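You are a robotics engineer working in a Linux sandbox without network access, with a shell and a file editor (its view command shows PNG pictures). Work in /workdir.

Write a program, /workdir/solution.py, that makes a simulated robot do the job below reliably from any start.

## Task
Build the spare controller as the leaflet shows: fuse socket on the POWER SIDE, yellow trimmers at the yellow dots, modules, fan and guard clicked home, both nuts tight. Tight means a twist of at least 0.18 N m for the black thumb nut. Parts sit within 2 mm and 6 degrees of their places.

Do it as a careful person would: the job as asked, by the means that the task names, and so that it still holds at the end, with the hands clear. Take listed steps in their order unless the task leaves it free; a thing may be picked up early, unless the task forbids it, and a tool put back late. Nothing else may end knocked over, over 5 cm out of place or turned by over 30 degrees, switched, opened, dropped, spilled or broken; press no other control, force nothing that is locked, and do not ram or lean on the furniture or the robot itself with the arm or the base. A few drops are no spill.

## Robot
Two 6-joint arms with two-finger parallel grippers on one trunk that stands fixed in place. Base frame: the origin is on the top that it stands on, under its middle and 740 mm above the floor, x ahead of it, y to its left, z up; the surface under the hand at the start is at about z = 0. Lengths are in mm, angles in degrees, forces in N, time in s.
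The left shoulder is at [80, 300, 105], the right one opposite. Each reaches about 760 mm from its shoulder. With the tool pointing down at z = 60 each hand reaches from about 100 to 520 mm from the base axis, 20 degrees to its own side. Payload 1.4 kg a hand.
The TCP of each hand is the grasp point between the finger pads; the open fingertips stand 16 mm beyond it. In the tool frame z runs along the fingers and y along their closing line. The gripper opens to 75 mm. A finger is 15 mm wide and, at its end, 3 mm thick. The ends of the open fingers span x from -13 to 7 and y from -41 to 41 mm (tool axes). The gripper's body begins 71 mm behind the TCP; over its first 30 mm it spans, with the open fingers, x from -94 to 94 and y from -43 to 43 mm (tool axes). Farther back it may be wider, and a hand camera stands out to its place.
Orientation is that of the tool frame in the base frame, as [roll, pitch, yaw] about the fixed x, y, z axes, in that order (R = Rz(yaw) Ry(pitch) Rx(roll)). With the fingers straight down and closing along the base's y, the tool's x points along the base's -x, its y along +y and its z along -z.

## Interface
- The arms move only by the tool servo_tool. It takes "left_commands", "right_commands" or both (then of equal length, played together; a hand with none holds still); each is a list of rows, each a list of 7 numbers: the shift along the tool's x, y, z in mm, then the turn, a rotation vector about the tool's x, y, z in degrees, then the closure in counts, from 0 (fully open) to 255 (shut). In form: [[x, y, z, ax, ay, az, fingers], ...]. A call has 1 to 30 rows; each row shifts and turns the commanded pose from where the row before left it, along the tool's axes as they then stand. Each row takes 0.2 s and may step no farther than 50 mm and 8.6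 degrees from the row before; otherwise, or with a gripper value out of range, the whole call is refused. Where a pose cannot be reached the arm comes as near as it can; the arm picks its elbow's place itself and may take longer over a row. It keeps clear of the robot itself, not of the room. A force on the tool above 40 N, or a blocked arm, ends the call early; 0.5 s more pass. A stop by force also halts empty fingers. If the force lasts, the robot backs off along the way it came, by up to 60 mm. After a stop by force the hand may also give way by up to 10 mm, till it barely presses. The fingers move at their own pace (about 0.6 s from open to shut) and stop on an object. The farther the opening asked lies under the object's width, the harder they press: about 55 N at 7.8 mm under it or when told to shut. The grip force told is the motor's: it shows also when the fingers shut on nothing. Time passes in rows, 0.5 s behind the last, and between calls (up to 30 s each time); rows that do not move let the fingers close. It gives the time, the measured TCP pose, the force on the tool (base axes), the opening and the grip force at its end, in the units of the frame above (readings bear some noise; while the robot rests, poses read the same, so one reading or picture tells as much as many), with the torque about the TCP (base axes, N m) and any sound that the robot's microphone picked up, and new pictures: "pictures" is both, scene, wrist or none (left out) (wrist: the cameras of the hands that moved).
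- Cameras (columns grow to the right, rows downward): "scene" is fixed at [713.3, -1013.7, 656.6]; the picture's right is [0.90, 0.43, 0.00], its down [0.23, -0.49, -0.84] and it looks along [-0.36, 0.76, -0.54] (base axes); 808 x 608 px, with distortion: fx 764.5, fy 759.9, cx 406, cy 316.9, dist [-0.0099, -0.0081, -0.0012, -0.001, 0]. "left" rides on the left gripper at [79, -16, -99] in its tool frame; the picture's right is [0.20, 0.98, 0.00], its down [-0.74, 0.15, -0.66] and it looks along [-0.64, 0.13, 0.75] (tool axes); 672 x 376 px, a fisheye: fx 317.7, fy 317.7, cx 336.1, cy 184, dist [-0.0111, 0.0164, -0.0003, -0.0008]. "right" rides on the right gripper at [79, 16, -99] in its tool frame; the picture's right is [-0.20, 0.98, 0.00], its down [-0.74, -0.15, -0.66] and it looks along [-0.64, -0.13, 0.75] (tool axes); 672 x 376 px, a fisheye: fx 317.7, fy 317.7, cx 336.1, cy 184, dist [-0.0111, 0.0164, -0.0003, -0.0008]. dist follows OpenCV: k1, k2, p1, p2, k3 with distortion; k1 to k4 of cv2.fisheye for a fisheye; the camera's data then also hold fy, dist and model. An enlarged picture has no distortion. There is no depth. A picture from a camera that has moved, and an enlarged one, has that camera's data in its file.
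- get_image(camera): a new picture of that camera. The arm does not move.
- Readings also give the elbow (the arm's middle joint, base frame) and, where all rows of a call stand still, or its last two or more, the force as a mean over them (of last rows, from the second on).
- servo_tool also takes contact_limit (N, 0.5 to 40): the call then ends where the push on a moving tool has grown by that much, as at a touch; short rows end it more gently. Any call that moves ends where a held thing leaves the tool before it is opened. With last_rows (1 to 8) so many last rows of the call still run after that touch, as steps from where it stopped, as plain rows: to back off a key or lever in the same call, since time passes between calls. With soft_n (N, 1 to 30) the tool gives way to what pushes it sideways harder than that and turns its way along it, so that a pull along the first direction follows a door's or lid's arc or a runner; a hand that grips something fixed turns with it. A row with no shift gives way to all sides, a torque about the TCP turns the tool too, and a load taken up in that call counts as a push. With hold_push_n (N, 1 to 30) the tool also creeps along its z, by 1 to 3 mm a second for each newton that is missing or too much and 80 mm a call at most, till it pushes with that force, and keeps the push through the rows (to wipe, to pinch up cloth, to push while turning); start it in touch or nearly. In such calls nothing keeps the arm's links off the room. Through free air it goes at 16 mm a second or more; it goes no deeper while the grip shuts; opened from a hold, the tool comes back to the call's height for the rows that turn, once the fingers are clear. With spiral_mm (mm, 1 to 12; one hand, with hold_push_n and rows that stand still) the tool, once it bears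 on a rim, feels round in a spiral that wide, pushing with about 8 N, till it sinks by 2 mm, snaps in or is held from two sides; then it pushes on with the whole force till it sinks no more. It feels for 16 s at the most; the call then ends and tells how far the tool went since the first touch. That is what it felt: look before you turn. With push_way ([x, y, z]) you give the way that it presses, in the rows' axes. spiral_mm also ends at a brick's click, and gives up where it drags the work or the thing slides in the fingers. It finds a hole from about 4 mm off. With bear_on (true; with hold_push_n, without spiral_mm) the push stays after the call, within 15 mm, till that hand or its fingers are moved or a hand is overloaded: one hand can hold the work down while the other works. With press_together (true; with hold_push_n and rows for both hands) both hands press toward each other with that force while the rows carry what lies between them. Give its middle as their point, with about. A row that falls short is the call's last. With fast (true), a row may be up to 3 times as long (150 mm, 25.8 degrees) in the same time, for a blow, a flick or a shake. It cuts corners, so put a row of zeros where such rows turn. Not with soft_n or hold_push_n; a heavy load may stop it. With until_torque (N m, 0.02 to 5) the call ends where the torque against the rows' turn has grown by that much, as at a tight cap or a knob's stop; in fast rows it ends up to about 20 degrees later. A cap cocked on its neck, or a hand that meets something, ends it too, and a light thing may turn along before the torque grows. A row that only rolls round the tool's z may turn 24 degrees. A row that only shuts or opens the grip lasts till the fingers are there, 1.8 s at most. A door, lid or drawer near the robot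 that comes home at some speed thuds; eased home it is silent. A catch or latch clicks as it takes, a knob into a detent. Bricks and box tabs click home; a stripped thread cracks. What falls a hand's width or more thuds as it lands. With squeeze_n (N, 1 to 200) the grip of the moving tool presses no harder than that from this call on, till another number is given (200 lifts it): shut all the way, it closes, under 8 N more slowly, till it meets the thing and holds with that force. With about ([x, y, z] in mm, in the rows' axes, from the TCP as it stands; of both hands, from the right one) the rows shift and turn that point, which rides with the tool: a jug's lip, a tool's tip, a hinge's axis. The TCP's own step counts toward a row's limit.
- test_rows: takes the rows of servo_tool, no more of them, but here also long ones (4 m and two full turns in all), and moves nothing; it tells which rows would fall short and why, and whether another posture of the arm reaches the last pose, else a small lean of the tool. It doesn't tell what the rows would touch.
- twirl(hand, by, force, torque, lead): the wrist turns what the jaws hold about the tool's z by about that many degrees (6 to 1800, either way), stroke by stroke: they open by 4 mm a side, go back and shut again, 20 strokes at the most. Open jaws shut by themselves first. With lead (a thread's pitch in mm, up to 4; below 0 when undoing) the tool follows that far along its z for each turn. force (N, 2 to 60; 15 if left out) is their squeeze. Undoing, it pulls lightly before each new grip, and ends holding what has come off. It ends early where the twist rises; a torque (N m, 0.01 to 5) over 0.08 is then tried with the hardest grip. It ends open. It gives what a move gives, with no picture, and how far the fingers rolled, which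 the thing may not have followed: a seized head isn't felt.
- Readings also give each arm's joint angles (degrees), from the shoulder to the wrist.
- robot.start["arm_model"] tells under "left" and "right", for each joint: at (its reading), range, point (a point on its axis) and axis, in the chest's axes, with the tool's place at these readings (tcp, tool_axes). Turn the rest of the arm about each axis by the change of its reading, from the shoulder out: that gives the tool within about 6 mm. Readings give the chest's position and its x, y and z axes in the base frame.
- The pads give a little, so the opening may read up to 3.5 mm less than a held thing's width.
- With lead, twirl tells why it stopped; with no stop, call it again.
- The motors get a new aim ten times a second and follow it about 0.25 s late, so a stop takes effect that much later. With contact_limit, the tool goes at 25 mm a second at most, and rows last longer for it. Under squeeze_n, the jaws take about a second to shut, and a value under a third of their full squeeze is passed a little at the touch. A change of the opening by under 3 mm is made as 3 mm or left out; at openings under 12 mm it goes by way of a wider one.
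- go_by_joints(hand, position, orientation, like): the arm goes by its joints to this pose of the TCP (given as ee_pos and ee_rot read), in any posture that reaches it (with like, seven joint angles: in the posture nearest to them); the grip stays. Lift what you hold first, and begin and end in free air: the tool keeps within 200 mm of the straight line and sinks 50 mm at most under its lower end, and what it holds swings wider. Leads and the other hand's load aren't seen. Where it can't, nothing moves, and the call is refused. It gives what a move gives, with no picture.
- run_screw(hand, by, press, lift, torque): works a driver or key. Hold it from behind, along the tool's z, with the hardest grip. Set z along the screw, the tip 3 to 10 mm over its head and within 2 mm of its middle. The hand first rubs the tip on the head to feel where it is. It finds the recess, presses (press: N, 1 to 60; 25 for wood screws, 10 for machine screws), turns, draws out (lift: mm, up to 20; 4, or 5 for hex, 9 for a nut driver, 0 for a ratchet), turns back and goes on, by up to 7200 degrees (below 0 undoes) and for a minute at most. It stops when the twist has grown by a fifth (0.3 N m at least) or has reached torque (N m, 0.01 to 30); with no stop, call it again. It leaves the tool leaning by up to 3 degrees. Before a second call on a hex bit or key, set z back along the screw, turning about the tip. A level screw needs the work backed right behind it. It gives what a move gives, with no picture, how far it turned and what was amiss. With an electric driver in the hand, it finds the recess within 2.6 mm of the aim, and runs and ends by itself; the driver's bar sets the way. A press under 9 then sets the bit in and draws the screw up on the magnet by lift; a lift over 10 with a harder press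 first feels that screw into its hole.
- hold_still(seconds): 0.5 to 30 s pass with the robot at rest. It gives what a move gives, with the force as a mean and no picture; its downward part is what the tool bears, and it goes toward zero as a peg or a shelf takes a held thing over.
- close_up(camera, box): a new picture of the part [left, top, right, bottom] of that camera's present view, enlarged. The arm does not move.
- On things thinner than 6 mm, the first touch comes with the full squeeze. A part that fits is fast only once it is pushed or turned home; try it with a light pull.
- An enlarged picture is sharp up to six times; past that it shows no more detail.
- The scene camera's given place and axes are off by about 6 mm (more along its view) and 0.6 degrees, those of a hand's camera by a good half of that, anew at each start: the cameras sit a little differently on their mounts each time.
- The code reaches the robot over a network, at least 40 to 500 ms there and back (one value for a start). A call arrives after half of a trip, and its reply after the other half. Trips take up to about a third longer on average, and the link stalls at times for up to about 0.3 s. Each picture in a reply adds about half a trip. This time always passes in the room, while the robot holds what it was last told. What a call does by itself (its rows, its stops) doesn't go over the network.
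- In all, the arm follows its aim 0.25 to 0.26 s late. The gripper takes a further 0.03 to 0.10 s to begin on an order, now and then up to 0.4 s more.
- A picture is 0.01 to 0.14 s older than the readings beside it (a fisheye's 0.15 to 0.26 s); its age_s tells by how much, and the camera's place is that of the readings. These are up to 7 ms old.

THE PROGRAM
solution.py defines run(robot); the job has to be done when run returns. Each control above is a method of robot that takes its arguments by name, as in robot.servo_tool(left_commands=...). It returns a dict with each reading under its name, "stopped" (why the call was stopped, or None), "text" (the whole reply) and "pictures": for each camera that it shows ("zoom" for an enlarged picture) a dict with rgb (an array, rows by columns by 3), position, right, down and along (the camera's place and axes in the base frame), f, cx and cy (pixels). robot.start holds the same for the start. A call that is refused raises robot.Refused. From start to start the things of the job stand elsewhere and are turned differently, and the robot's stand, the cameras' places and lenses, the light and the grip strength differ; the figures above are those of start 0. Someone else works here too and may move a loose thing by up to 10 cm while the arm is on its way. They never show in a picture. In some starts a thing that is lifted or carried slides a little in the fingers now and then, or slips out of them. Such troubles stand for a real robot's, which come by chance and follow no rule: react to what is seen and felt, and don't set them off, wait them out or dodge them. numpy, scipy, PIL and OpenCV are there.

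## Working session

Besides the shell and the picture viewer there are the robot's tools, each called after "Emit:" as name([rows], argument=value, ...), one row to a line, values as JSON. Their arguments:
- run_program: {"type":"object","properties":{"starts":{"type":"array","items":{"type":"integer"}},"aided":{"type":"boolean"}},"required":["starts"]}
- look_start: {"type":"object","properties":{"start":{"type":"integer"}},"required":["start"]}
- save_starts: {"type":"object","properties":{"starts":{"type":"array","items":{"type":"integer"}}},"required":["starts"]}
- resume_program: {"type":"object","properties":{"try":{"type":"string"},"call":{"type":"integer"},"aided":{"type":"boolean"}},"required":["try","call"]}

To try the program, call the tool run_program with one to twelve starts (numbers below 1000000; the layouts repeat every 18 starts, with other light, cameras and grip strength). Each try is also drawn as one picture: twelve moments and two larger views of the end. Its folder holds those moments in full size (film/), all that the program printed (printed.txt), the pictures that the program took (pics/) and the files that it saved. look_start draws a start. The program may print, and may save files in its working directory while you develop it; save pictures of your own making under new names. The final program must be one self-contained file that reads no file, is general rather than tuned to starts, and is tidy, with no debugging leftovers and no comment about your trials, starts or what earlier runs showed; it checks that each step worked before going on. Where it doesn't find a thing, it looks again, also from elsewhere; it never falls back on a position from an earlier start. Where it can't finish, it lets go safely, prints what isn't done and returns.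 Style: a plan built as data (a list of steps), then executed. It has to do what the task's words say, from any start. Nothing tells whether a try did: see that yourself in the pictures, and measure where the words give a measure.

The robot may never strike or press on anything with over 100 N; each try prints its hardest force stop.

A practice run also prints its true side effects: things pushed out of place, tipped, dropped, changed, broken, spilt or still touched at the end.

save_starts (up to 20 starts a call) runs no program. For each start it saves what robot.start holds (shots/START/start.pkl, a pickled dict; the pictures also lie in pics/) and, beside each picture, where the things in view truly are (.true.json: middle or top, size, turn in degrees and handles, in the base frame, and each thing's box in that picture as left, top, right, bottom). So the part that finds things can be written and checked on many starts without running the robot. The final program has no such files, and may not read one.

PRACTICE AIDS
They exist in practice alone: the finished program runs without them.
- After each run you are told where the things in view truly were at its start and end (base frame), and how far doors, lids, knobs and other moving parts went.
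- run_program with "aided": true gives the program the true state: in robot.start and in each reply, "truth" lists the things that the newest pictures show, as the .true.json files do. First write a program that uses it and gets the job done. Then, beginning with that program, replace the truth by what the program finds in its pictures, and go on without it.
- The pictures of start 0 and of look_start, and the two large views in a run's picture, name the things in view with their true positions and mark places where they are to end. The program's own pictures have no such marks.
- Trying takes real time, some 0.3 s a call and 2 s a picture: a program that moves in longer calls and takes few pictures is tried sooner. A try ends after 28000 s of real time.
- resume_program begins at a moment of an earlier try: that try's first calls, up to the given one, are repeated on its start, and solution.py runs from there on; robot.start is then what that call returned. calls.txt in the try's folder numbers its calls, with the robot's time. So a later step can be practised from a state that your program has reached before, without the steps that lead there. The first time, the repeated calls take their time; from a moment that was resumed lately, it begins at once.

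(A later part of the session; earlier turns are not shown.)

```bash
cd /workdir; cat src/d_view.py
```

```text
# ---------------------------------------------------------------- pictures

SHADES = np.float32(64)     # to each of a camera's levels, in the pictures that views keep


def tones(rgb):
    """Log brightness, redness and blueness."""
    logs = np.log(np.asarray(rgb, np.float32) + 10)
    return np.stack([logs.mean(-1), logs[..., 0] - logs[..., 1], logs[..., 2] - logs[..., 1]], -1)


def grey_tone(rgb):
    """The tone of a grey as bright as the bench, which is the one large brown thing in view."""
    tone = tones(rgb[::4, ::4]).reshape(-1, 3)
    brown = (abs(tone[:, 1] - 0.23) < 0.13) & (abs(tone[:, 2] + 0.3) < 0.15)
    return np.median(tone[brown], 0) + (0, -0.21, 0.25) if brown.mean() > 0.05 else None


def likeness(tone, paint):
    """From 0 to 1, how well tones go with a paint, or each with its own paint."""
    hue, spread, pale, deep, dark, bright = np.moveaxis(np.float32(list(PAINTS.values()))[paint], -1, 0)
    light, red, blue = np.moveaxis(tone, -1, 0)
    cosine, sine = np.cos(np.radians(hue)), np.sin(np.radians(hue))
    along, across = red * cosine + blue * sine, blue * cosine - red * sine
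    glare = np.clip(1.6 * light - 0.15, 0, 0.55) * (pale > 0.24)       # which pales the vivid paints
    nearest = np.clip(along, pale * (1 - glare), deep)
    miss = (across / (0.035 + np.radians(spread) * abs(nearest))) ** 2 + ((along - nearest) / 0.05) ** 2
    return (1 + (miss + ((light - np.clip(light, dark, bright)) / 0.15) ** 2) / 6) ** -2


def bench_light(rgb, grey):
    """For every eighth pixel: its brightness over the grey's, and whether it has the bench's hue."""
    tone = tones(rgb[::8, ::8]) - grey
    return tone[..., 0], likeness(tone * (0.2, 1, 1), PAINT["bench"]) > 0.8


def exposed(rgb, grey):
    """A camera's grey at the exposure of this picture, as far as the bench in it tells."""
    light, bench = bench_light(rgb, grey)
    return grey + (np.median(light[bench]) if bench.mean() > 0.1 else 0, 0, 0)


def evenly_lit(rgb, grey):
    """A wide picture without the slow changes of the light on the bench."""
    light, bench = np.float32(bench_light(rgb, grey))
    light = cv2.GaussianBlur(bench * light, (0, 0), 9) / (cv2.GaussianBlur(bench, (0, 0), 9) + 0.02)
    return rgb * cv2.resize(np.exp(-light).clip(0, 4), rgb.shape[1::-1])[..., None]


def camera_pose(picture):
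    frame = pose(picture["position"])
    frame[:3, :3] = Rotation.from_matrix(
        np.c_[picture["right"], picture["down"], picture["along"]]).as_matrix()
    return frame


def lens_matrix(picture, zoom=1.0):
    focal, cx, cy = (picture[name] * zoom for name in ("f", "cx", "cy"))
    return np.array([[focal, 0, cx - 0.5], [0, focal, cy - 0.5], [0, 0, 1]])


def scene_view(robot, zoom=2.5):
    """The scene camera's whole view, pieced together from enlarged tiles."""
    scene = robot.get_image(camera="scene")["pictures"]["scene"]
    size = np.array(scene["rgb"].shape[1::-1])
    tile, whole = (size * 0.36).astype(int), np.zeros((*(size[::-1] * zoom).astype(int), 3), np.uint8)
    for corner in itertools.product(*np.linspace(0, size - tile, 3).astype(int).T):
        part = robot.close_up(camera="scene", box=np.r_[corner, corner + tile].tolist())["pictures"]["zoom"]
        gain = np.median(scene["rgb"][corner[1]:, corner[0]:][:tile[1], :tile[0]]) / np.median(part["rgb"])
        turn = (inv(camera_pose(scene)) @ camera_pose(part))[:3, :3]
        cv2.warpPerspective(cv2.convertScaleAbs(part["rgb"], alpha=gain),
                            lens_matrix(scene, zoom) @ turn @ inv(lens_matrix(part)), whole.shape[1::-1],
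                            whole, cv2.INTER_LINEAR, cv2.BORDER_TRANSPARENT)
    grey = grey_tone(scene["rgb"])
    picture = {name: scene[name] * zoom for name in ("f", "cx", "cy")}
    return View(dict(picture, rgb=evenly_lit(whole, grey)), camera_pose(scene), grey)


def scene_detail(robot, scene, point, radius):
    """An enlarged picture from the scene camera of what lies within a radius of a point."""
    seen, size = carry(inv(camera_pose(scene)), point), np.array(scene["rgb"].shape[1::-1])
    half = int(scene["f"] * radius / seen[2])
    middle = np.clip((scene["cx"], scene["cy"]) + scene["f"] * seen[:2] / seen[2], half, size - half).astype(int)
    part = robot.close_up(camera="scene", box=np.r_[middle - half, middle + half].tolist())["pictures"]["zoom"]
    return View(part, camera_pose(part), exposed(part["rgb"], grey_tone(scene["rgb"])))


def lookup(image, pixels):
    """Interpolated colours of a view's picture at an array of pixel places."""
    flat = np.float32(pixels).reshape(len(pixels), -1, 2)
    values = cv2.remap(image, flat, None, cv2.INTER_LINEAR, borderMode=cv2.BORDER_REPLICATE)
    return values.reshape(*pixels.shape[:-1], 3) / SHADES


def paint_over(image, points, value, margin):
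    """Fills the hull of these points, and a margin round it."""
    hull = np.int32(np.round(cv2.convexHull(np.float32(points)) * 16))
    cv2.fillConvexPoly(image, hull, float(value), shift=4)
    if margin >= 0.5:
        cv2.polylines(image, [hull], True, float(value), int(round(2 * margin)), shift=4)


def scatter_of(spread, axes):
    """The matrix that turns unit errors into shifts and turns with this spread along these axes."""
    return np.kron(np.eye(2), axes[:3, :3]) * np.repeat(spread, 6 // len(spread))


def best_step(rates, worth, gaps, merits, strengths, reach, prior, expected):
    """Slides a model's edges onto those found near them, from many starts at once, and keeps the best."""
    worth = worth * 60 / len(worth)
    scatter = np.linalg.cholesky(inv(rates.T @ rates / len(rates) * 30 / reach ** 2 + prior))
    products = (rates[:, :, None] * rates[:, None]).reshape(-1, 36)
    random, step = np.random.default_rng(0), np.zeros(6)
    for starts, width in ((80, 1.0), (40, 0.6)) if reach > 4 else ((1, 0.0),):
        steps = step + width * (random.normal(size=(starts, 6)) @ scatter.T) * np.linspace(0, 1.5, starts)[:, None]
        for tolerance in np.maximum(np.array([0.4, 0.25, 0.16, 0.12, 0.1, 0.1]) * reach * (0.4 + 0.6 * width), 0.75):
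            misses = gaps - (steps @ rates.T)[..., None]
            nearness = 1 / (1 + (misses / tolerance) ** 2)
            choice = (merits * nearness).argmax(2)[..., None]
            gap, miss, near, merit, strength = (
                np.take_along_axis(np.broadcast_to(table, misses.shape), choice, 2)[..., 0]
                for table in (gaps, misses, nearness, merits, strengths))
            trust = worth * strength * near ** 2 / tolerance ** 2
            hessians = (trust @ products).reshape(-1, 6, 6) + prior
            steps = np.linalg.solve(hessians, (trust * gap @ rates + prior @ expected)[..., None])[..., 0]
        strain = ((steps - expected) @ prior * (steps - expected)).sum(1) / 2
        best = ((merit * strength) ** 0.5 * near @ worth - strain).argmax()
        step = steps[best]
    return step, hessians[best], miss[best], strength[best]


@dataclass
class Fit:
    """A shape's pose in a view, with the shares of its edges and paints that bear it out."""
    pose: np.ndarray
    edges: float = 0.0
    paints: float = 0.0
    shown: float = 0.0
    spread: np.ndarray = None

    @property
    def score(self):
        return self.edges * self.paints

    @property
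    def evidence(self):
        """Its score, less for what is hidden of it."""
        return self.score * self.shown ** 0.5

    @property
    def merit(self):
        """Its score for a thing that was expected there, whose paints count for less."""
        return self.edges * self.paints ** 0.5

    @property
    def likely(self):
        return self.merit > 0.45 or self.score > 0.38 or self.edges > 0.74


class View:
    """An enlarged picture, free of distortion, and the pose of its camera."""

    def __init__(self, picture, camera, grey):
        self.rgb = np.uint16(picture["rgb"] * SHADES)
        self.lens = lens_matrix(picture)
        self.focal, self.centre = self.lens[0, 0], self.lens[:2, 2]
        self.size = np.array(self.rgb.shape[1::-1])
        self.camera, self.grey, self.blurs = camera, np.float32(grey), {}
        self.arms, self.blockers = [], []       # the shapes and poses of the arms, and of all that hides things

    @property
    def eye(self):
        return self.camera[:3, 3]

    def blurred(self, width):
        width = 2 ** (round(2 * np.log2(width)) / 2)
        if width not in self.blurs:
            self.blurs[width] = cv2.GaussianBlur(self.rgb, (0, 0), width)
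        return self.blurs[width]

    def tones_at(self, pixels, blur=0.8):
        return tones(lookup(self.blurred(blur), pixels)) - self.grey

    def project(self, points):
        seen = carry(inv(self.camera), points)
        return self.centre + self.focal * seen[..., :2] / np.maximum(seen[..., 2:], 1)

    def rays(self, pixels):
        rays = np.c_[(pixels - self.centre) / self.focal, np.ones(len(pixels))]
        return rays / norm(rays, axis=1)[:, None] @ self.camera[:3, :3].T

    def on_level(self, pixels, height):
        rays = self.rays(np.atleast_2d(pixels))
        return self.eye + rays * ((height - self.eye[2]) / np.minimum(rays[:, 2:], -1e-3))

    def scale(self, point):
        """Pixels to a millimetre at a point."""
        return self.focal / max(carry(inv(self.camera), point)[2], 1)

    def inside(self, pixels, margin=0):
        return ((pixels >= margin) & (pixels <= self.size - 1 - margin)).all(-1)

    def cast(self, shape, frame, pixels):
        return shape.cast(carry(inv(frame), self.eye), self.rays(pixels) @ frame[:3, :3])

    def hidden(self, pixels, depth):
        """Where a known thing stands nearer than these depths."""
        covered = np.zeros(len(pixels), bool)
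        for shape, frame in self.blockers:
            covered |= self.cast(shape, frame, pixels)[0] < depth
        return covered

    def outline(self, shape, frame, samples):
        """Samples of the edges that show: edge, share along it, normal, and the paint each side."""
        eye = carry(inv(frame), self.eye)
        normals = shape.normals[shape.sides]
        facing = (normals * (eye - shape.edges[:, :1])).sum(2) > 0
        sharp = (normals[:, 0] * normals[:, 1]).sum(1) < 0.6
        ends = self.project(carry(frame, shape.edges.reshape(-1, 3))).reshape(-1, 2, 2)
        lengths = norm(ends[:, 1] - ends[:, 0], axis=1)
        lengths *= (facing[:, 0] != facing[:, 1]) | (facing.all(1) & sharp)
        lengths = np.where(lengths > 1.5, np.minimum(lengths, self.size.max()), 0)
        marks = np.arange(0.5, samples) * lengths.sum() / samples
        edge = np.minimum(np.searchsorted(lengths.cumsum(), marks), len(lengths) - 1)
        share = 1 - (lengths.cumsum()[edge] - marks) / (lengths[edge] + 1e-9)
        share = np.clip(share, 0.06, 0.94)
        points = shape.edges[edge, 0] + share[:, None] * np.diff(shape.edges[edge], axis=1)[:, 0]
        pixels, depth = self.project(carry(frame, points)), norm(points - eye, axis=1)
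        along = (ends[edge, 1] - ends[edge, 0]) / (lengths[edge, None] + 1e-9)
        across = along[:, ::-1] * (1, -1)
        depths, faces = zip(*(self.cast(shape, frame, pixels + side * across) for side in (-0.3, 0.3)))
        slack = 0.25 + 2.5 / self.scale(carry(frame, shape.middle))
        shows = abs(np.minimum(*depths) - depth) < slack
        beside = [self.cast(shape, frame, pixels + side * across) for side in (-2.0, 2.0)]
        paints = np.array([np.where(face < 0, ANY, shape.paints[face]) for _, face in beside]).T
        bend = (shape.normals[faces[0]] * shape.normals[faces[1]]).sum(1)
        step = abs(np.minimum(depths[0], 1e5) - np.minimum(depths[1], 1e5))
        shows &= (paints[:, 0] != paints[:, 1]) | (bend < 0.6) | (step > 2 * slack)
        clear = shows & self.inside(pixels, 3)
        for side in (-3.0, 3.0):
            clear[clear] = ~self.hidden((pixels + side * across)[clear], depth[clear])
        return edge[clear], share[clear], across[clear], paints[clear], clear.sum() / max(shows.sum(), 1)

    def find_edges(self, pixels, across, paints, reach):
        """Along each normal: how far off the likeliest edges lie, their merits and their strengths."""
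        stride = max(1.0, round(reach / 14))
        steps = np.arange(-np.ceil(reach / stride) - 3, np.ceil(reach / stride) + 4) * stride
        lines = pixels[:, None] + steps[:, None] * across[:, None]
        along = 1.5 * stride * across[:, None, ::-1] * (1, -1)
        image = self.blurred(0.7 * stride)
        colours = sum(lookup(image, lines + side * along) for side in (-1, 0, 1)) / 3
        slope = norm(colours[:, 2:] - colours[:, :-2], axis=2) / (colours[:, 1:-1].mean(2) + 40)
        strength = slope[:, 2:-2]
        peak = (strength >= slope[:, 1:-3]) & (strength > slope[:, 3:-1]) & (strength > 0.03)
        tone = tones(colours) - self.grey
        merit = peak * strength / (strength + 0.12)
        differ = paints[:, :1] != paints[:, 1:]
        for side, (own, far) in enumerate(((tone[:, 1:-5], tone[:, 5:-1]), (tone[:, 5:-1], tone[:, 1:-5]))):
            paint = paints[:, side, None]
            good, other = likeness(own, paint), likeness(far, paint)
            merit *= np.where(differ & (paint != ANY), (0.2 + 0.8 * good) * (1 - 0.7 * other), 1)
        rows = np.arange(len(pixels))[:, None]
        best = np.argsort(-merit * np.exp(-0.5 * (steps[3:-3] / reach) ** 2), 1)[:, :4]
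        before, at, after = (slope[rows, best + k] for k in (1, 2, 3))
        fine = np.clip(0.5 * (before - after) / np.minimum(before - 2 * at + after, -1e-6), -0.5, 0.5)
        return steps[3 + best] + fine * stride, merit[rows, best], (merit[rows, best] > 0) * at / (at + 0.12)

    def refine(self, shape, guess, spread, reach, samples=900, axes=np.eye(4), start=None):
        """Fits the shape's edges, within reach (mm) of a start, to a guess with this spread (mm, degrees)."""
        pivot, prior = pose(shape.middle), inv(scatter_of(spread, axes) @ scatter_of(spread, axes).T)
        frame, scale = guess if start is None else start, self.scale(carry(guess, shape.middle))
        reach = float(np.clip(reach * scale, 3, 48))
        for reach in [reach] + [r for r in (28, 14, 7) if r < reach] + [3]:
            edge, share, across, paints, shown = self.outline(shape, frame, samples if reach < 4 else min(samples, 350))
            if len(edge) < 15:
                return Fit(guess)
            points = carry(frame, shape.edge_points(edge, share, carry(inv(frame), self.eye)))
            pixels = self.project(points)
            levers = np.c_[across * self.focal, ((self.centre - pixels) * across).sum(1)] @ self.camera[:3, :3].T
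            levers /= carry(inv(self.camera), points)[:, 2:]
            rates = np.c_[levers, np.radians(np.cross(points - carry(frame, shape.middle), levers))]
            worth = np.where(paints[:, 0] != paints[:, 1], 1.0, 0.3)
            step, hessian, miss, strength = best_step(
                rates, worth, *self.find_edges(pixels, across, paints, reach), reach,
                prior, offset(frame @ pivot, guess @ pivot))
            frame = nudged(frame @ pivot, step) @ inv(pivot)
        beyond = pixels + max(3, 1.2 * scale) * across * np.where(paints[:, :1] == ANY, -1, 1)
        spill = likeness(self.tones_at(beyond), paints.min(1)) * ((paints == ANY).sum(1) == 1)
        edges = (abs(miss) < max(1.2, 0.25 * scale)) * np.minimum(strength / 0.45, 1) * (1 - 0.8 * spill)
        return Fit(frame, np.average(edges, weights=worth), self.agreement(shape, frame), shown, inv(hessian))

    def hunt(self, shape, guess, spread, starts=(), axes=np.eye(4)):
        """Refines from many starts, as edges that run side by side lead a single fit astray."""
        pivot, scatter, random = pose(shape.middle), scatter_of(spread, axes), np.random.default_rng(0)

        def attempt(start):
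            fit = self.refine(shape, guess, spread, 1.6, 300, axes, start)
            stray = np.linalg.solve(scatter, offset(guess @ pivot, fit.pose @ pivot))
            return fit.merit - 0.004 * stray @ stray, fit

        best = max(map(attempt, [guess, *starts]), key=lambda each: each[0])
        for width in np.linspace(1.2, 0.4, 36):
            if best[1].edges < (0.92 if width > 0.9 else 0.85):
                start = nudged(best[1].pose @ pivot, scatter @ random.normal(size=6) * width) @ inv(pivot)
                best = max(best, attempt(start), key=lambda each: each[0])
        return self.refine(shape, guess, spread, 0.5, axes=axes, start=best[1].pose)

    def mend(self, shape, fit, spread):
        """Tries other distances and leans about one corner at a time, as a poor fit is often right in part."""
        random = np.random.default_rng(0)
        for _ in range(120):
            if 0 < fit.edges < 0.78:
                corner = carry(fit.pose, random.choice(shape.corners))
                shift = (corner - self.eye) * random.normal(0, 0.04)
                start = pose(corner + shift, random.normal(0, 2, 3)) @ pose(-corner) @ fit.pose
                fit = max(fit, self.refine(shape, start, spread, 3, 300), key=lambda each: each.merit)
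        return self.refine(shape, fit.pose, spread, 0.5) if fit.edges else fit

    def agreement(self, shape, frame):
        """How well the shape's paints show where this pose puts them."""
        corners = self.project(carry(frame, shape.corners))
        low, high = np.clip([corners.min(0), corners.max(0)], 0, self.size - 1)
        pixels = np.stack(np.meshgrid(*np.linspace(low, high, 44).T), -1).reshape(-1, 2)
        depth, face = self.cast(shape, frame, pixels)
        shows = (face >= 0) & (shape.paints[face] != ANY)
        shows[shows] = ~self.hidden(pixels[shows], depth[shows])
        if shows.sum() < 10:
            return 0.0
        paints = shape.paints[face[shows]]
        good = np.minimum(1.5 * likeness(self.tones_at(pixels[shows]), paints), 1)
        return np.average(good, weights=np.bincount(paints)[paints] ** -0.5)

    def search(self, shape, guesses, reach, cells=26):
        """Slides the shape's painted image over the picture; gives the shifted guesses, best first."""
        middle = carry(guesses[0], shape.middle)
        cell = 2 * shape.radius * self.scale(middle) / cells
        half, slide = cells // 2 + 3, int(np.ceil(reach * self.scale(middle) / cell))
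        steps = np.arange(-half - slide, half + slide + 1) * cell
        field_ = self.project(middle) + np.stack(np.meshgrid(steps, steps), -1)
        tone = self.tones_at(field_, max(0.5, 0.25 * cell))
        flat = field_.reshape(-1, 2)
        known = self.inside(flat) & ~self.hidden(flat, norm(middle - self.eye) - shape.radius / 3)
        known = known.reshape(tone.shape[:2])
        paints = np.setdiff1d(shape.paints, ANY)
        maps = {paint: np.float32(known * (np.minimum(1.5 * likeness(tone, paint), 1) - 0.4))
                for paint in paints}
        own = np.max([maps[paint] for paint in paints], 0)
        window = field_[slide:len(steps) - slide, slide:len(steps) - slide] - self.project(middle)
        results = []
        for guess in guesses:
            anchor = carry(guess, shape.middle)
            face = self.cast(shape, guess, window.reshape(-1, 2) + self.project(anchor))[1]
            drawn = np.where(face < 0, -1, shape.paints[face]).reshape(window.shape[:2])
            halo = np.float32(cv2.dilate(np.uint8(drawn >= 0), np.ones((5, 5))) & (drawn < 0))
            score = -0.4 * cv2.matchTemplate(own, halo / max(halo.sum(), 1), cv2.TM_CCORR)
            areas = {paint: (drawn == paint).sum() for paint in paints}
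            total = sum(area ** 0.5 for area in areas.values())
            for paint, area in areas.items():
                if area:
                    mask = np.float32((drawn == paint) / area ** 0.5 / total)
                    score += cv2.matchTemplate(maps[paint], mask, cv2.TM_CCORR)
            row, column = np.unravel_index(score.argmax(), score.shape)
            spot = self.on_level(field_[row + half, column + half], anchor[2])[0]
            results.append((score[row, column], moved(guess, spot - anchor)))
        return sorted(results, key=lambda result: -result[0])

    def locate(self, kind, guesses, reach, spread, keep=8, apart=20):
        """The best fit of a part that lies within reach of one of these guesses."""
        starts, best, most = [], None, 0.0
        for score, start in self.search(kind.shape, guesses, reach):
            if score > 0.1 and len(starts) < keep and all(kind.apart(start, other) > apart for other in starts):
                starts.append(start)
                fit = self.refine(kind.shape, start, spread, 1.5 + kind.shape.radius / 10, 300)
                if fit.score + score > most:
                    best, most = fit.pose, fit.score + score
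        return self.refine(kind.shape, best, spread, 1 + kind.shape.radius / 30) if starts else Fit(guesses[0])

    def covered(self, paints=None, margin=3.0):
        """The pixels that known things take up, or those of their solids that have these paints."""
        mask = np.zeros(self.rgb.shape[:2], np.uint8)
        for shape, frame in self.blockers:
            for solid in shape.solids:
                corners = carry(frame, np.r_[solid.foot, solid.top])
                depth = carry(inv(self.camera), corners)[:, 2] - 40
                if (paints is None or solid.paint in paints) and depth.max() > 0:
                    cuts = [a + (b - a) * s / (s - t) for a, s in zip(corners[depth > 0], depth[depth > 0])
                            for b, t in zip(corners[depth < 0], depth[depth < 0])]
                    pixels = self.project(np.array([*corners[depth > 0], *cuts]))
                    paint_over(mask, pixels, 1, min(margin * self.focal / (depth.max() + 40), 40))
        return mask > 0

    def painted(self, paint):
        """How well each pixel goes with a paint."""
        return np.concatenate([likeness(tones(band / SHADES) - self.grey, PAINT[paint])
                               for band in np.array_split(self.blurred(0.8), 20)])

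    @cached_property
    def bench(self):
        return self.painted("bench")

    def seeds(self, kind):
        """The pixels at the middle of such patches of the kind's paint as no known thing explains."""
        alike = "other", kind.key, {"green": "board", "white": "metal"}.get(kind.key)
        mask = self.painted(kind.key) > np.maximum(self.bench, 0.5)
        mask = np.uint8(mask & ~self.covered(alike))
        mask = cv2.morphologyEx(mask, cv2.MORPH_CLOSE, np.ones((7, 7)))
        _, _, boxes, middles = cv2.connectedComponentsWithStats(mask)
        sizes = [area / (self.scale(point) * kind.shape.radius) ** 2
                 for area, point in zip(boxes[:, 4], self.on_level(middles, 0))]
        return [middles[i] for i in np.argsort(sizes)[::-1] if i and 0.025 < sizes[i] < 6]
```

```bash
cd /workdir; cat tmp/sv.py tmp/t9.py; cat dev/lib.py; cat dev/full.py; cat src/g_calibration.py
```

```text
import sys; sys.path.insert(0,'/workdir/dev')
import lib
from sv import *
L=[]
lib.DEV=lambda tag,v=None,fits=(),data=None,quiet=False: L.append((tag,fits[0][1]))
for s in eval(sys.argv[1]):
    t0=time.time(); b,v=offline_bench(s); L.clear()
    for a in b.arms: v.arms+=a.bodies(a.joints)
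    b.spot(v,'hood'); b.spot(v,'base')
    if b.lacks('base'): print(s,'no base'); continue
    base=b.one('base'); b.veil(v,base); seen=v.refine(BASE,base.pose,(10,3),3).pose
    point=v.on_level(v.project(carry(seen,10*UP)),10)[0]
    base.pose,base.seated=pose(point*(1,1,0),(0,0,heading(seen[:3,0]))),True; b.things=[base]
    b.spot_leaflet(v)
    for n in SPOTTING_ORDER: b.spot(v,n)
    b.chart(v); P=parts(s); out=[]
    off=np.median([min((np.array(t['centre'])-x.middle for x in b.all(t['kind'])),key=norm) for t in P if b.all(t['kind'])],0)*(1,1,0)
    for x in b.loose():
        if not any(t['kind']==x.kind.name and norm((np.array(t['centre'])-x.middle-off)[:2])<22 for t in P): out.append('EXTRA '+x.kind.name); b.things.remove(x)
    for t in P:
        k=KINDS[t['kind']]; c=np.array(t['centre'])-off; m=[x for x in b.all(t['kind']) if norm((c-x.middle)[:2])<22]
        if not m: out.append('MISS '+t['kind']+('(hidden)' if v.hidden(v.project(c[None]),np.array([norm(v.eye-c)-40]))[0] else ''))
        if k.name in('board','hood') and m: continue
        if m:
            x=m[0]; c=x.middle; b.things.remove(x); err=abs(np.degrees(np.arccos(x.pose[2,2]))-t['tilt'])
            if err>20: out.append(f'ATT {k.name}')
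        opts=[spin(z=t['yaw']+a)@r for r in (k.lying if t['tilt']>45 else k.rests[:1]) for a in ((0,180) if k.name=='driver' else (0,))]
        att=min(opts,key=lambda o:k.apart(o,x.pose)) if m else opts[0]
        if m and k.apart(att,x.pose)>25: out.append(f'YAW {k.name} {k.apart(att,x.pose):.0f}')
        b.things.append(Thing(k,k.resting(att,c,max(t['foot_top_z'][0],0))))
        if not m: b.bare[tuple(slice(int(q-45),int(q+45)) for q in (c[:2]-MAP_CORNER)[::-1])]=True
    print(s%18,f'{time.time()-t0:.0f}s',out,'low:',[(n[5:9],round(float(f.score),2)) for n,f in L if f.score<.55],'lacks',[n for n in('tray','rail','leaflet') if b.lacks(n)],flush=True)
    pickle.dump(([(x.kind.name,x.pose) for x in b.things],np.packbits(b.seen),np.packbits(b.bare)),open(f'tmp/bench{s}.pkl','wb'))
"""loads the source pieces into one namespace"""
import glob,os,re,time
T0=time.time()
def source(upto='z'):
    return ''.join(open(f).read() for f in sorted(glob.glob('/workdir/src/*.py')) if os.path.basename(f)[0]<=upto)
COUNT=[0]; LAST=[0]; LOG=[]
def DEV(tag,view=None,fits=(),data=None,quiet=False):
    if quiet is None: LAST[0]=data; return
    if tag=='set down': data=np.r_[data,LAST[0]]
    txt=tag+' '+' '.join(f'{f.edges:.2f}x{f.paints:.2f}/{f.shown:.2f}' for s,f in fits if f.spread is not None or len(fits)==1)
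    n=COUNT[0]
    if view is not None and not quiet and os.path.basename(os.getcwd())!='workdir':
        os.makedirs('v',exist_ok=True)
        cv2.imwrite(f'v/{n:04d}_{tag.replace(" ","_")}.jpg',draw(view,[(s,f.pose,c) for (s,f),c in zip(fits,[(0,255,255),(0,0,255)]+[(0,255,255)]*20)],1,f'{n} '+txt),[1,88])
        pickle.dump(dict(n=n,tag=tag,lens=view.lens,camera=view.camera,grey=view.grey,fits=[(NAMEOF.get(id(s)),f.pose) for s,f in fits],blockers=[(NAMEOF.get(id(s),s.solids),p) for s,p in view.blockers if s is not BACKDROP and s is not STAND and s not in ARM_LINKS],jpg=cv2.imencode('.jpg',np.uint8((view.rgb>>6).clip(0,255)),[1,96])[1]),open(f'v/{n:04d}.pkl','wb'))
    line=f'{n} {txt} '+(f'[wall {time.time()-T0:.0f} cpu {time.process_time():.0f} mem {__import__("resource").getrusage(0).ru_maxrss>>10}] ' if tag.startswith('CHECKP') else '')+('' if data is None else data if isinstance(data,str) else np.array2string(np.asarray(data,float),precision=1 if np.abs(data).max()>20 else 2,separator=' '))
    if os.path.basename(os.getcwd())!='workdir': open('log.txt','a').write(line+'\n')
    elif not quiet: print(line)
exec(compile(source(os.environ.get('UPTO','z')),'solution_src','exec'))
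import pickle,sys,time,json
np.set_printoptions(precision=2,suppress=True,linewidth=200)
def draw(v,items,sc=1.0,txt=''):
    im=cv2.resize(np.uint8((v.rgb[...,::-1]>>6).clip(0,255)),None,fx=sc,fy=sc,interpolation=cv2.INTER_AREA if sc<1 else cv2.INTER_CUBIC)
    for shape,T,col in items:
        e,s,a,p,_=v.outline(shape,T,2500)
        if len(e)==0: continue
        px=(v.project(carry(T,shape.edge_points(e,s,carry(inv(T),v.eye))))+.5)*sc-.5
        for u,w in np.round(px).astype(int):
            if 0<=w<im.shape[0] and 0<=u<im.shape[1]: im[w,u]=col
    for k,t in enumerate(txt.split('\n')): cv2.putText(im,t,(3,13+14*k),0,.45,(255,255,255),1)
    return im
def mont(ims, cols, out='/workdir/tmp/a.png'):
    h=max(i.shape[0] for i in ims); w=max(i.shape[1] for i in ims)
    M=np.zeros(((len(ims)+cols-1)//cols*h,cols*w,3),np.uint8)
    for k,i in enumerate(ims):
        r,c=divmod(k,cols); M[r*h:r*h+i.shape[0],c*w:c*w+i.shape[1]]=i
    cv2.imwrite(out,M)
def readT(r,h):
    T=pose(r[h+'_ee_pos']); T[:3,:3]=Rotation.from_euler('xyz',r[h+'_ee_rot'],degrees=True).as_matrix(); return T
def whites(start):
    d=pickle.load(open(f'/workdir/shots/{start}/start.pkl','rb'))
    return {c:grey_tone(p['rgb']) for c,p in d['pictures'].items()}
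def truth(start):
    seen={}
    for c in ['scene','left','right']:
        for t in json.load(open(f'/workdir/shots/{start%18}/pics/000_{c}.true.json'))['things']: seen[(t['name'],tuple(t['centre']))]=t
    return list(seen.values())

NAMEOF={id(k.shape):n for n,k in KINDS.items()}
def load_view(run,n):
    d=pickle.load(open(f'{run}/v/{n:04d}.pkl','rb')); K=d['lens']
    v=View(dict(rgb=cv2.imdecode(d['jpg'],1),f=K[0,0],cx=K[0,2]+.5,cy=K[1,2]+.5),d['camera'],d['grey'])
    v.blockers=[(KINDS[s].shape if isinstance(s,str) else Shape(s),p) for s,p in d['blockers']]
    return v,d['fits']
class Counted:
    """counts the calls, and logs what was heard"""
    def __init__(s,robot): s.robot=robot; s.start=robot.start; s.Refused=robot.Refused
    def __getattr__(s,name):
        f=getattr(s.robot,name)
        def call(**k):
            r=f(**k); COUNT[0]+=1
            open('replies.txt','a').write(f'--- {COUNT[0]} {name} { {a:(b if not a.endswith("commands") else len(b)) for a,b in k.items()} }\n{r["text"]}\n')
            if name not in('close_up','get_image'):
                x=[l for l in r['text'].split('\n') if not re.match(r'(time_s|(left|right)_[a-z_ ]+:|chest|(left|right) joints allow|stops so far)',l) and l.strip()]
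                if x or r['stopped']: DEV('   >',data=name+' '+' | '.join(x)[:330]+(f" STOPPED {r['stopped']}"[:150] if r['stopped'] else ''))
            return r
        return call
def trouble_text(e):
    import traceback
    if isinstance(e,Trouble): return str(e)[:200]+' @ '+'>'.join(f.name for f in traceback.extract_tb(e.__traceback__))
    return 'EXC '+''.join(traceback.format_exception(e))[-1500:]
def checkpoint(job,tag):
    for a in job.arms: a.reply={k:v for k,v in a.reply.items() if k!='pictures'}
    b=job.bench; seen,bare=b.seen,b.bare; b.seen,b.bare=np.packbits(seen),np.packbits(bare)
    j=job.journey
    if not any(a.held for a in job.arms): job.journey=None
    job.was_clicked=job.robot.clicked
    class P(pickle.Pickler):
        def persistent_id(s,o): return o.name if isinstance(o,Kind) else 'LINK' if isinstance(o,Link) else None
    import gzip
    os.makedirs('c',exist_ok=True)
    with gzip.open(f'c/{COUNT[0]}.pkl','wb',1) as f: P(f).dump(job)
    b.seen,b.bare=seen,bare; job.journey=j
    DEV('CHECKPOINT '+tag,data=f"t={max(a.reply['time_s'] for a in job.arms):.0f}")
def restore(run,n,robot=None):
    import gzip
    link=Link(Counted(robot)) if robot else None
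    class U(pickle.Unpickler):
        def persistent_load(s,p): return link if p=='LINK' else KINDS[p]
    f=f'/workdir/runs/{run}/c/{n}.pkl'
    job=U(gzip.open(f,'rb') if open(f,'rb').read(2)==b'\x1f\x8b' else open(f,'rb')).load(); b=job.bench; COUNT[0]=n
    b.seen,b.bare=[np.unpackbits(x).reshape(MAP_SIZE[::-1])>0 for x in(b.seen,b.bare)]; job.robot=link
    for a in job.arms: a.robot=link
    if link: link.clicked=getattr(job,'was_clicked',False)
    for k,v in dict(troubles=0,drags=0,journey=None,offered=None).items():
        if not hasattr(job,k): setattr(job,k,v)
    if not hasattr(job,'scene'): job.scene=pickle.load(open('/workdir/shots/11/start.pkl','rb'))['pictures']['scene']
    return job
def steps_left(job):
    done={n:sum(t.seated for t in job.bench.all(n)) for n in KINDS}; out=[]
    for st in PLAN:
        if done[st.part]: done[st.part]-=1
        else: out.append(st)
    return out
def go_on(job,upto=None):
    for st in steps_left(job)[:upto]:
        if not job.persist(st.title,job.fit,st): print('FAILED',st.title); return False
    return True
import sys; sys.path.insert(0,'/workdir/dev')
import lib
def run(robot):
    lib.run(lib.Counted(robot))
    lib.DEV('END',data=f'maxrss {__import__("resource").getrusage(0).ru_maxrss//1024} MB wall {lib.time.time()-lib.T0:.0f} cpu {lib.time.process_time():.0f}')


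# ---------------------------------------------------------------- calibration

class Calibration:
    """Finds the arms' trims and the base's place from sightings of the base."""
    SPREAD = np.r_[[1, 1.5, 1.5, 3, 3, 3] * 2, 12, 12, 2]

    def __init__(self, arms, base_pose):
        self.arms, self.sightings = arms, []
        self.prior = self.state = np.r_[np.zeros(12), base_pose[:2, 3], heading(base_pose[:3, 0])]

    @staticmethod
    def base(state):
        return pose((*state[12:14], 0), (0, 0, state[14]))

    def misses(self, state):
        misses = [(state - self.prior) / self.SPREAD]
        for arm, joints, seen, weights in self.sightings:
            frame = arm.tool_at(joints + state[6 * self.arms.index(arm):][:6]) @ seen
            misses.append(weights @ min((offset(frame @ turn, self.base(state)) for turn in KINDS["base"].turns),
                                        key=lambda miss: norm(miss[3:])))
        return np.concatenate(misses)

    def add(self, arm, seen, spread):
        """Takes in a sighting, trims the arms, and gives the base's pose."""
        slack = np.diag([1.2] * 3 + [0.3] * 3) ** 2
        self.sightings.append((arm, arm.read_joints, inv(arm.tool) @ seen, inv(np.linalg.cholesky(spread + slack))))
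        self.state = least_squares(self.misses, self.state, x_scale=self.SPREAD, loss="soft_l1", f_scale=2).x
        for number, each in enumerate(self.arms):
            each.trim = self.state[6 * number:][:6]
        return self.base(self.state)cat: tmp/sv.py: No such file or directory
```

```bash
cd /workdir; ls dev; find . -name "sv.py" | head; cat dev/sv.py; sed -n 1,40p runs/050_start118/log.txt | cut -c1-200; ls runs/050_start118/v | head -20
```

```text
__pycache__
ba.py
ba2.py
build.py
fit1.py
full.py
kin.py
lib.py
models.py
plot.py
rec.py
replay.py
sv.py
xlib.py
./dev/sv.py
from lib import *
def load_survey(s):
    f=glob.glob(f'/workdir/runs/01[01]_start{s}/survey.pkl')[0]
    return pickle.load(open(f,'rb'))
def mosaic(scene,tiles,zoom=2.5):
    cam=camera_pose(scene); size=(np.array(scene['rgb'].shape[1::-1])*zoom).astype(int)
    K=lambda p,z=1:np.array([[p['f']*z,0,p['cx']*z-.5],[0,p['f']*z,p['cy']*z-.5],[0,0,1]])
    out=np.zeros((size[1],size[0],3),np.uint8)
    for t in tiles:
        H=K(scene,zoom)@cam[:3,:3].T@camera_pose(t)[:3,:3]@inv(K(t))
        small=cv2.warpPerspective(scene['rgb'],K(t,.1)@inv(K(scene)),(80,60),flags=cv2.INTER_LINEAR,borderMode=cv2.BORDER_REPLICATE)
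        gain=np.median(small.sum(2)/(cv2.resize(t['rgb'],(80,60),interpolation=cv2.INTER_AREA).sum(2)+1.))
        cv2.warpPerspective(cv2.convertScaleAbs(t['rgb'],alpha=gain),H,tuple(size),out,cv2.INTER_LINEAR,cv2.BORDER_TRANSPARENT)
    return dict(rgb=out,f=scene['f']*zoom,cx=scene['cx']*zoom,cy=scene['cy']*zoom),cam
def view(s):
    d=load_survey(s); p,cam=mosaic(d['scene'],d['tiles'])
    g=grey_tone(d['scene']['rgb']); p['rgb']=evenly_lit(p['rgb'],g)
    return View(p,cam,g),d
NAMES={'circuit board':'board','blue hood':'hood','motor driver':'driver','red fuse':'fuse','terminal block':'terminal block','radio module':'radio','black fan':'fan','white fan guard':'guard','black thumb nut':'nut'}
def parts(s): return [dict(t,kind=NAMES[t['name']]) for t in truth(s) if t['name'] in NAMES]
def resting(kind,attitude,point,level=0.):
    s=kind.shape; T=placed(attitude,(0,0,0)); m=carry(T,s.middle)
    return moved(T,(point[0]-m[0],point[1]-m[1],level-carry(T,s.corners)[:,2].min()))
def locate(v,kind,point,reach,level=0.,keep=6,step=15):
    g=[resting(kind,spin(z=y)@r,point,level) for i,r in enumerate(kind.rests) for y in np.arange(0,360/(kind.symmetry if i==0 else 1),step)]
    c=v.search(kind.shape,g,reach,keep)
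    f=[v.refine(kind.shape,T,(8,8,2,2,2,15),2+kind.shape.radius/10,300) for sc,T in c]
    return max(f,key=lambda f:f.score),c[0][0]

class Stub: pass
def offline_bench(s):
    v,d=view(s); r=Stub(); r.start=d['start']; arms=[Arm(r,h) for h in('left','right')]
    for a in arms:
        T=a.tool_at(d['joints'][a.name]); a.reply=dict(a.reply); a.reply[a.name+'_ee_pos']=T[:3,3]; a.reply[a.name+'_ee_rot']=Rotation.from_matrix(T[:3,:3]).as_euler('xyz',degrees=True)
    return Bench(arms),v
def saved_bench(s):
    b,v=offline_bench(s); T,seen,bare=pickle.load(open(f'/workdir/tmp/bench{s}.pkl','rb'))
    b.things=[Thing(KINDS[n],P,1.5) for n,P in T]; b.seen,b.bare=[np.unpackbits(x).reshape(b.seen.shape)>0 for x in(seen,bare)]
    B=b.one('base')
    if carry(inv(B.pose),b.one('leaflet').middle)[1]<0: B.pose=B.pose@spin(z=180)
    for a in b.arms:
        T=a.tool_at(np.array([135*a.side,0,55,85,0,0.])); a.reply[a.name+'_ee_pos']=T[:3,3]; a.reply[a.name+'_ee_rot']=Rotation.from_matrix(T[:3,:3]).as_euler('xyz',degrees=True)
    return b
14 spot hood 0.93x0.84/1.00 [475.1 648.5  22.7  -6.6]
14 spot base 0.88x0.91/1.00 [296.  338.8  33.4  -7.8]
17 lag  [-0.16  0.77 -0.15 -0.18  0.2  -0.43]
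19 mount 0.93x0.98/0.16 [-3.68  2.26  5.31  0.21 -0.06  0.12]
20 calibrate 0.82x0.95/0.92 [ -3.92 -12.97   0.14  -1.23   2.08   3.93]
20 trim  [ 0.05  0.27 -0.36  2.04  0.89 -2.7  -0.19]
21 lag  [-0.22 -0.28  0.33 -0.12 -0.35  0.36]
23 calibrate 0.91x0.97/0.89 [-0.69 -0.7  -0.46 -0.25 -0.26  0.05]
23 trim  [ 0.06  0.38 -0.42  1.82  1.03 -2.78 -0.42]
24 lag  [ 0.26  0.04 -0.3  -0.23  0.62 -0.51]
26 calibrate 0.90x0.95/0.86 [ 0.57 -0.41  0.72  0.07  0.62  0.01]
26 trim  [-0.01  0.44 -0.53  2.02  1.02 -3.15 -0.65]
27 lag  [ 0.14  0.47 -0.56  0.23  0.51  0.56]
29 calibrate 0.81x0.94/0.90 [ 1.29 -0.37  0.13  0.23  0.22 -0.15]
29 trim  [-0.04  0.39 -0.5   2.07  0.99 -3.24 -0.91]
29 spot hood 0.93x0.84/0.99 [471.3 646.7  22.7  -9.1]
29 spot tray 0.56x0.89/0.89 [275.6 123.2   6.1  -0.1]
29 spot board 0.93x0.64/1.00 [304.4 695.5  14.4  -6.2]
29 spot rail 0.84x0.93/1.00 [264.3 551.8   6.   -0. ]
29 spot fuse 0.73x0.89/1.00 [215.1 259.    4.   -0.1]
29 spot terminal block 0.83x0.86/1.00 [388.9 295.    6.8  -1.3]
29 spot driver 0.74x0.71/1.00 [530.2  68.6   8.2  -0.3]
29 spot driver 0.70x0.68/1.00 [205.2 203.7   8.   -1.4]
29 spot driver 0.81x0.55/0.90 [264.9 313.8  11.5  -1.2]
29 spot fan 0.60x0.86/0.91 [415.5 229.7   9.6  -0. ]
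29 spot nut 0.67x0.76/1.00 [446.1 330.8   7.7  -1.5]
29 spot nut 0.71x0.68/1.00 [403.4 499.    7.7  -2.2]
30 lag  [ 0.36  0.54  0.22 -0.25  0.47 -0.1 ]
32 spot fuse 0.63x0.97/1.00 [218.4 235.1   3.5  -6.1]
32 spot driver 0.83x0.87/1.00 [268.  295.   11.    0.5]
32 survey  [288.3 344.8  33. ]
32 CHECKPOINT bearings  [wall 172 cpu 34 mem 342] t=72
33 lag  [-0.12  0.47 -0.4   0.3  -0.44  0.17]
35 spot fuse 0.72x0.95/1.00 [218.9 236.    3.5  -1.7]
35 spot driver 0.83x0.85/0.98 [267.6 294.2  11.   -0.4]
35 survey  [268. 295.  11.]
35 route driver left  [904.8   3.8  24.1   7.3 267.6 294.2  11. ]
36 lag  [0.25 0.49 0.05 0.03 0.05 0.46]
38 sight driver 0.88x0.81/0.70 [ 3.34  0.79  1.13  0.61  0.67 -0.38]
41 at grip  [-0.17 -0.12 -0.69 -0.   -0.11 -0.02  6.85 -0.09]
0019.pkl
0019_mount.jpg
0020.pkl
0020_calibrate.jpg
0023.pkl
0023_calibrate.jpg
0026.pkl
0026_calibrate.jpg
0029.pkl
0029_calibrate.jpg
0032.pkl
0032_survey.jpg
0035.pkl
0035_survey.jpg
0038.pkl
0038_sight_driver.jpg
0044.pkl
0044_hold_driver.jpg
0047.pkl
0047_hold_driver.jpg
```

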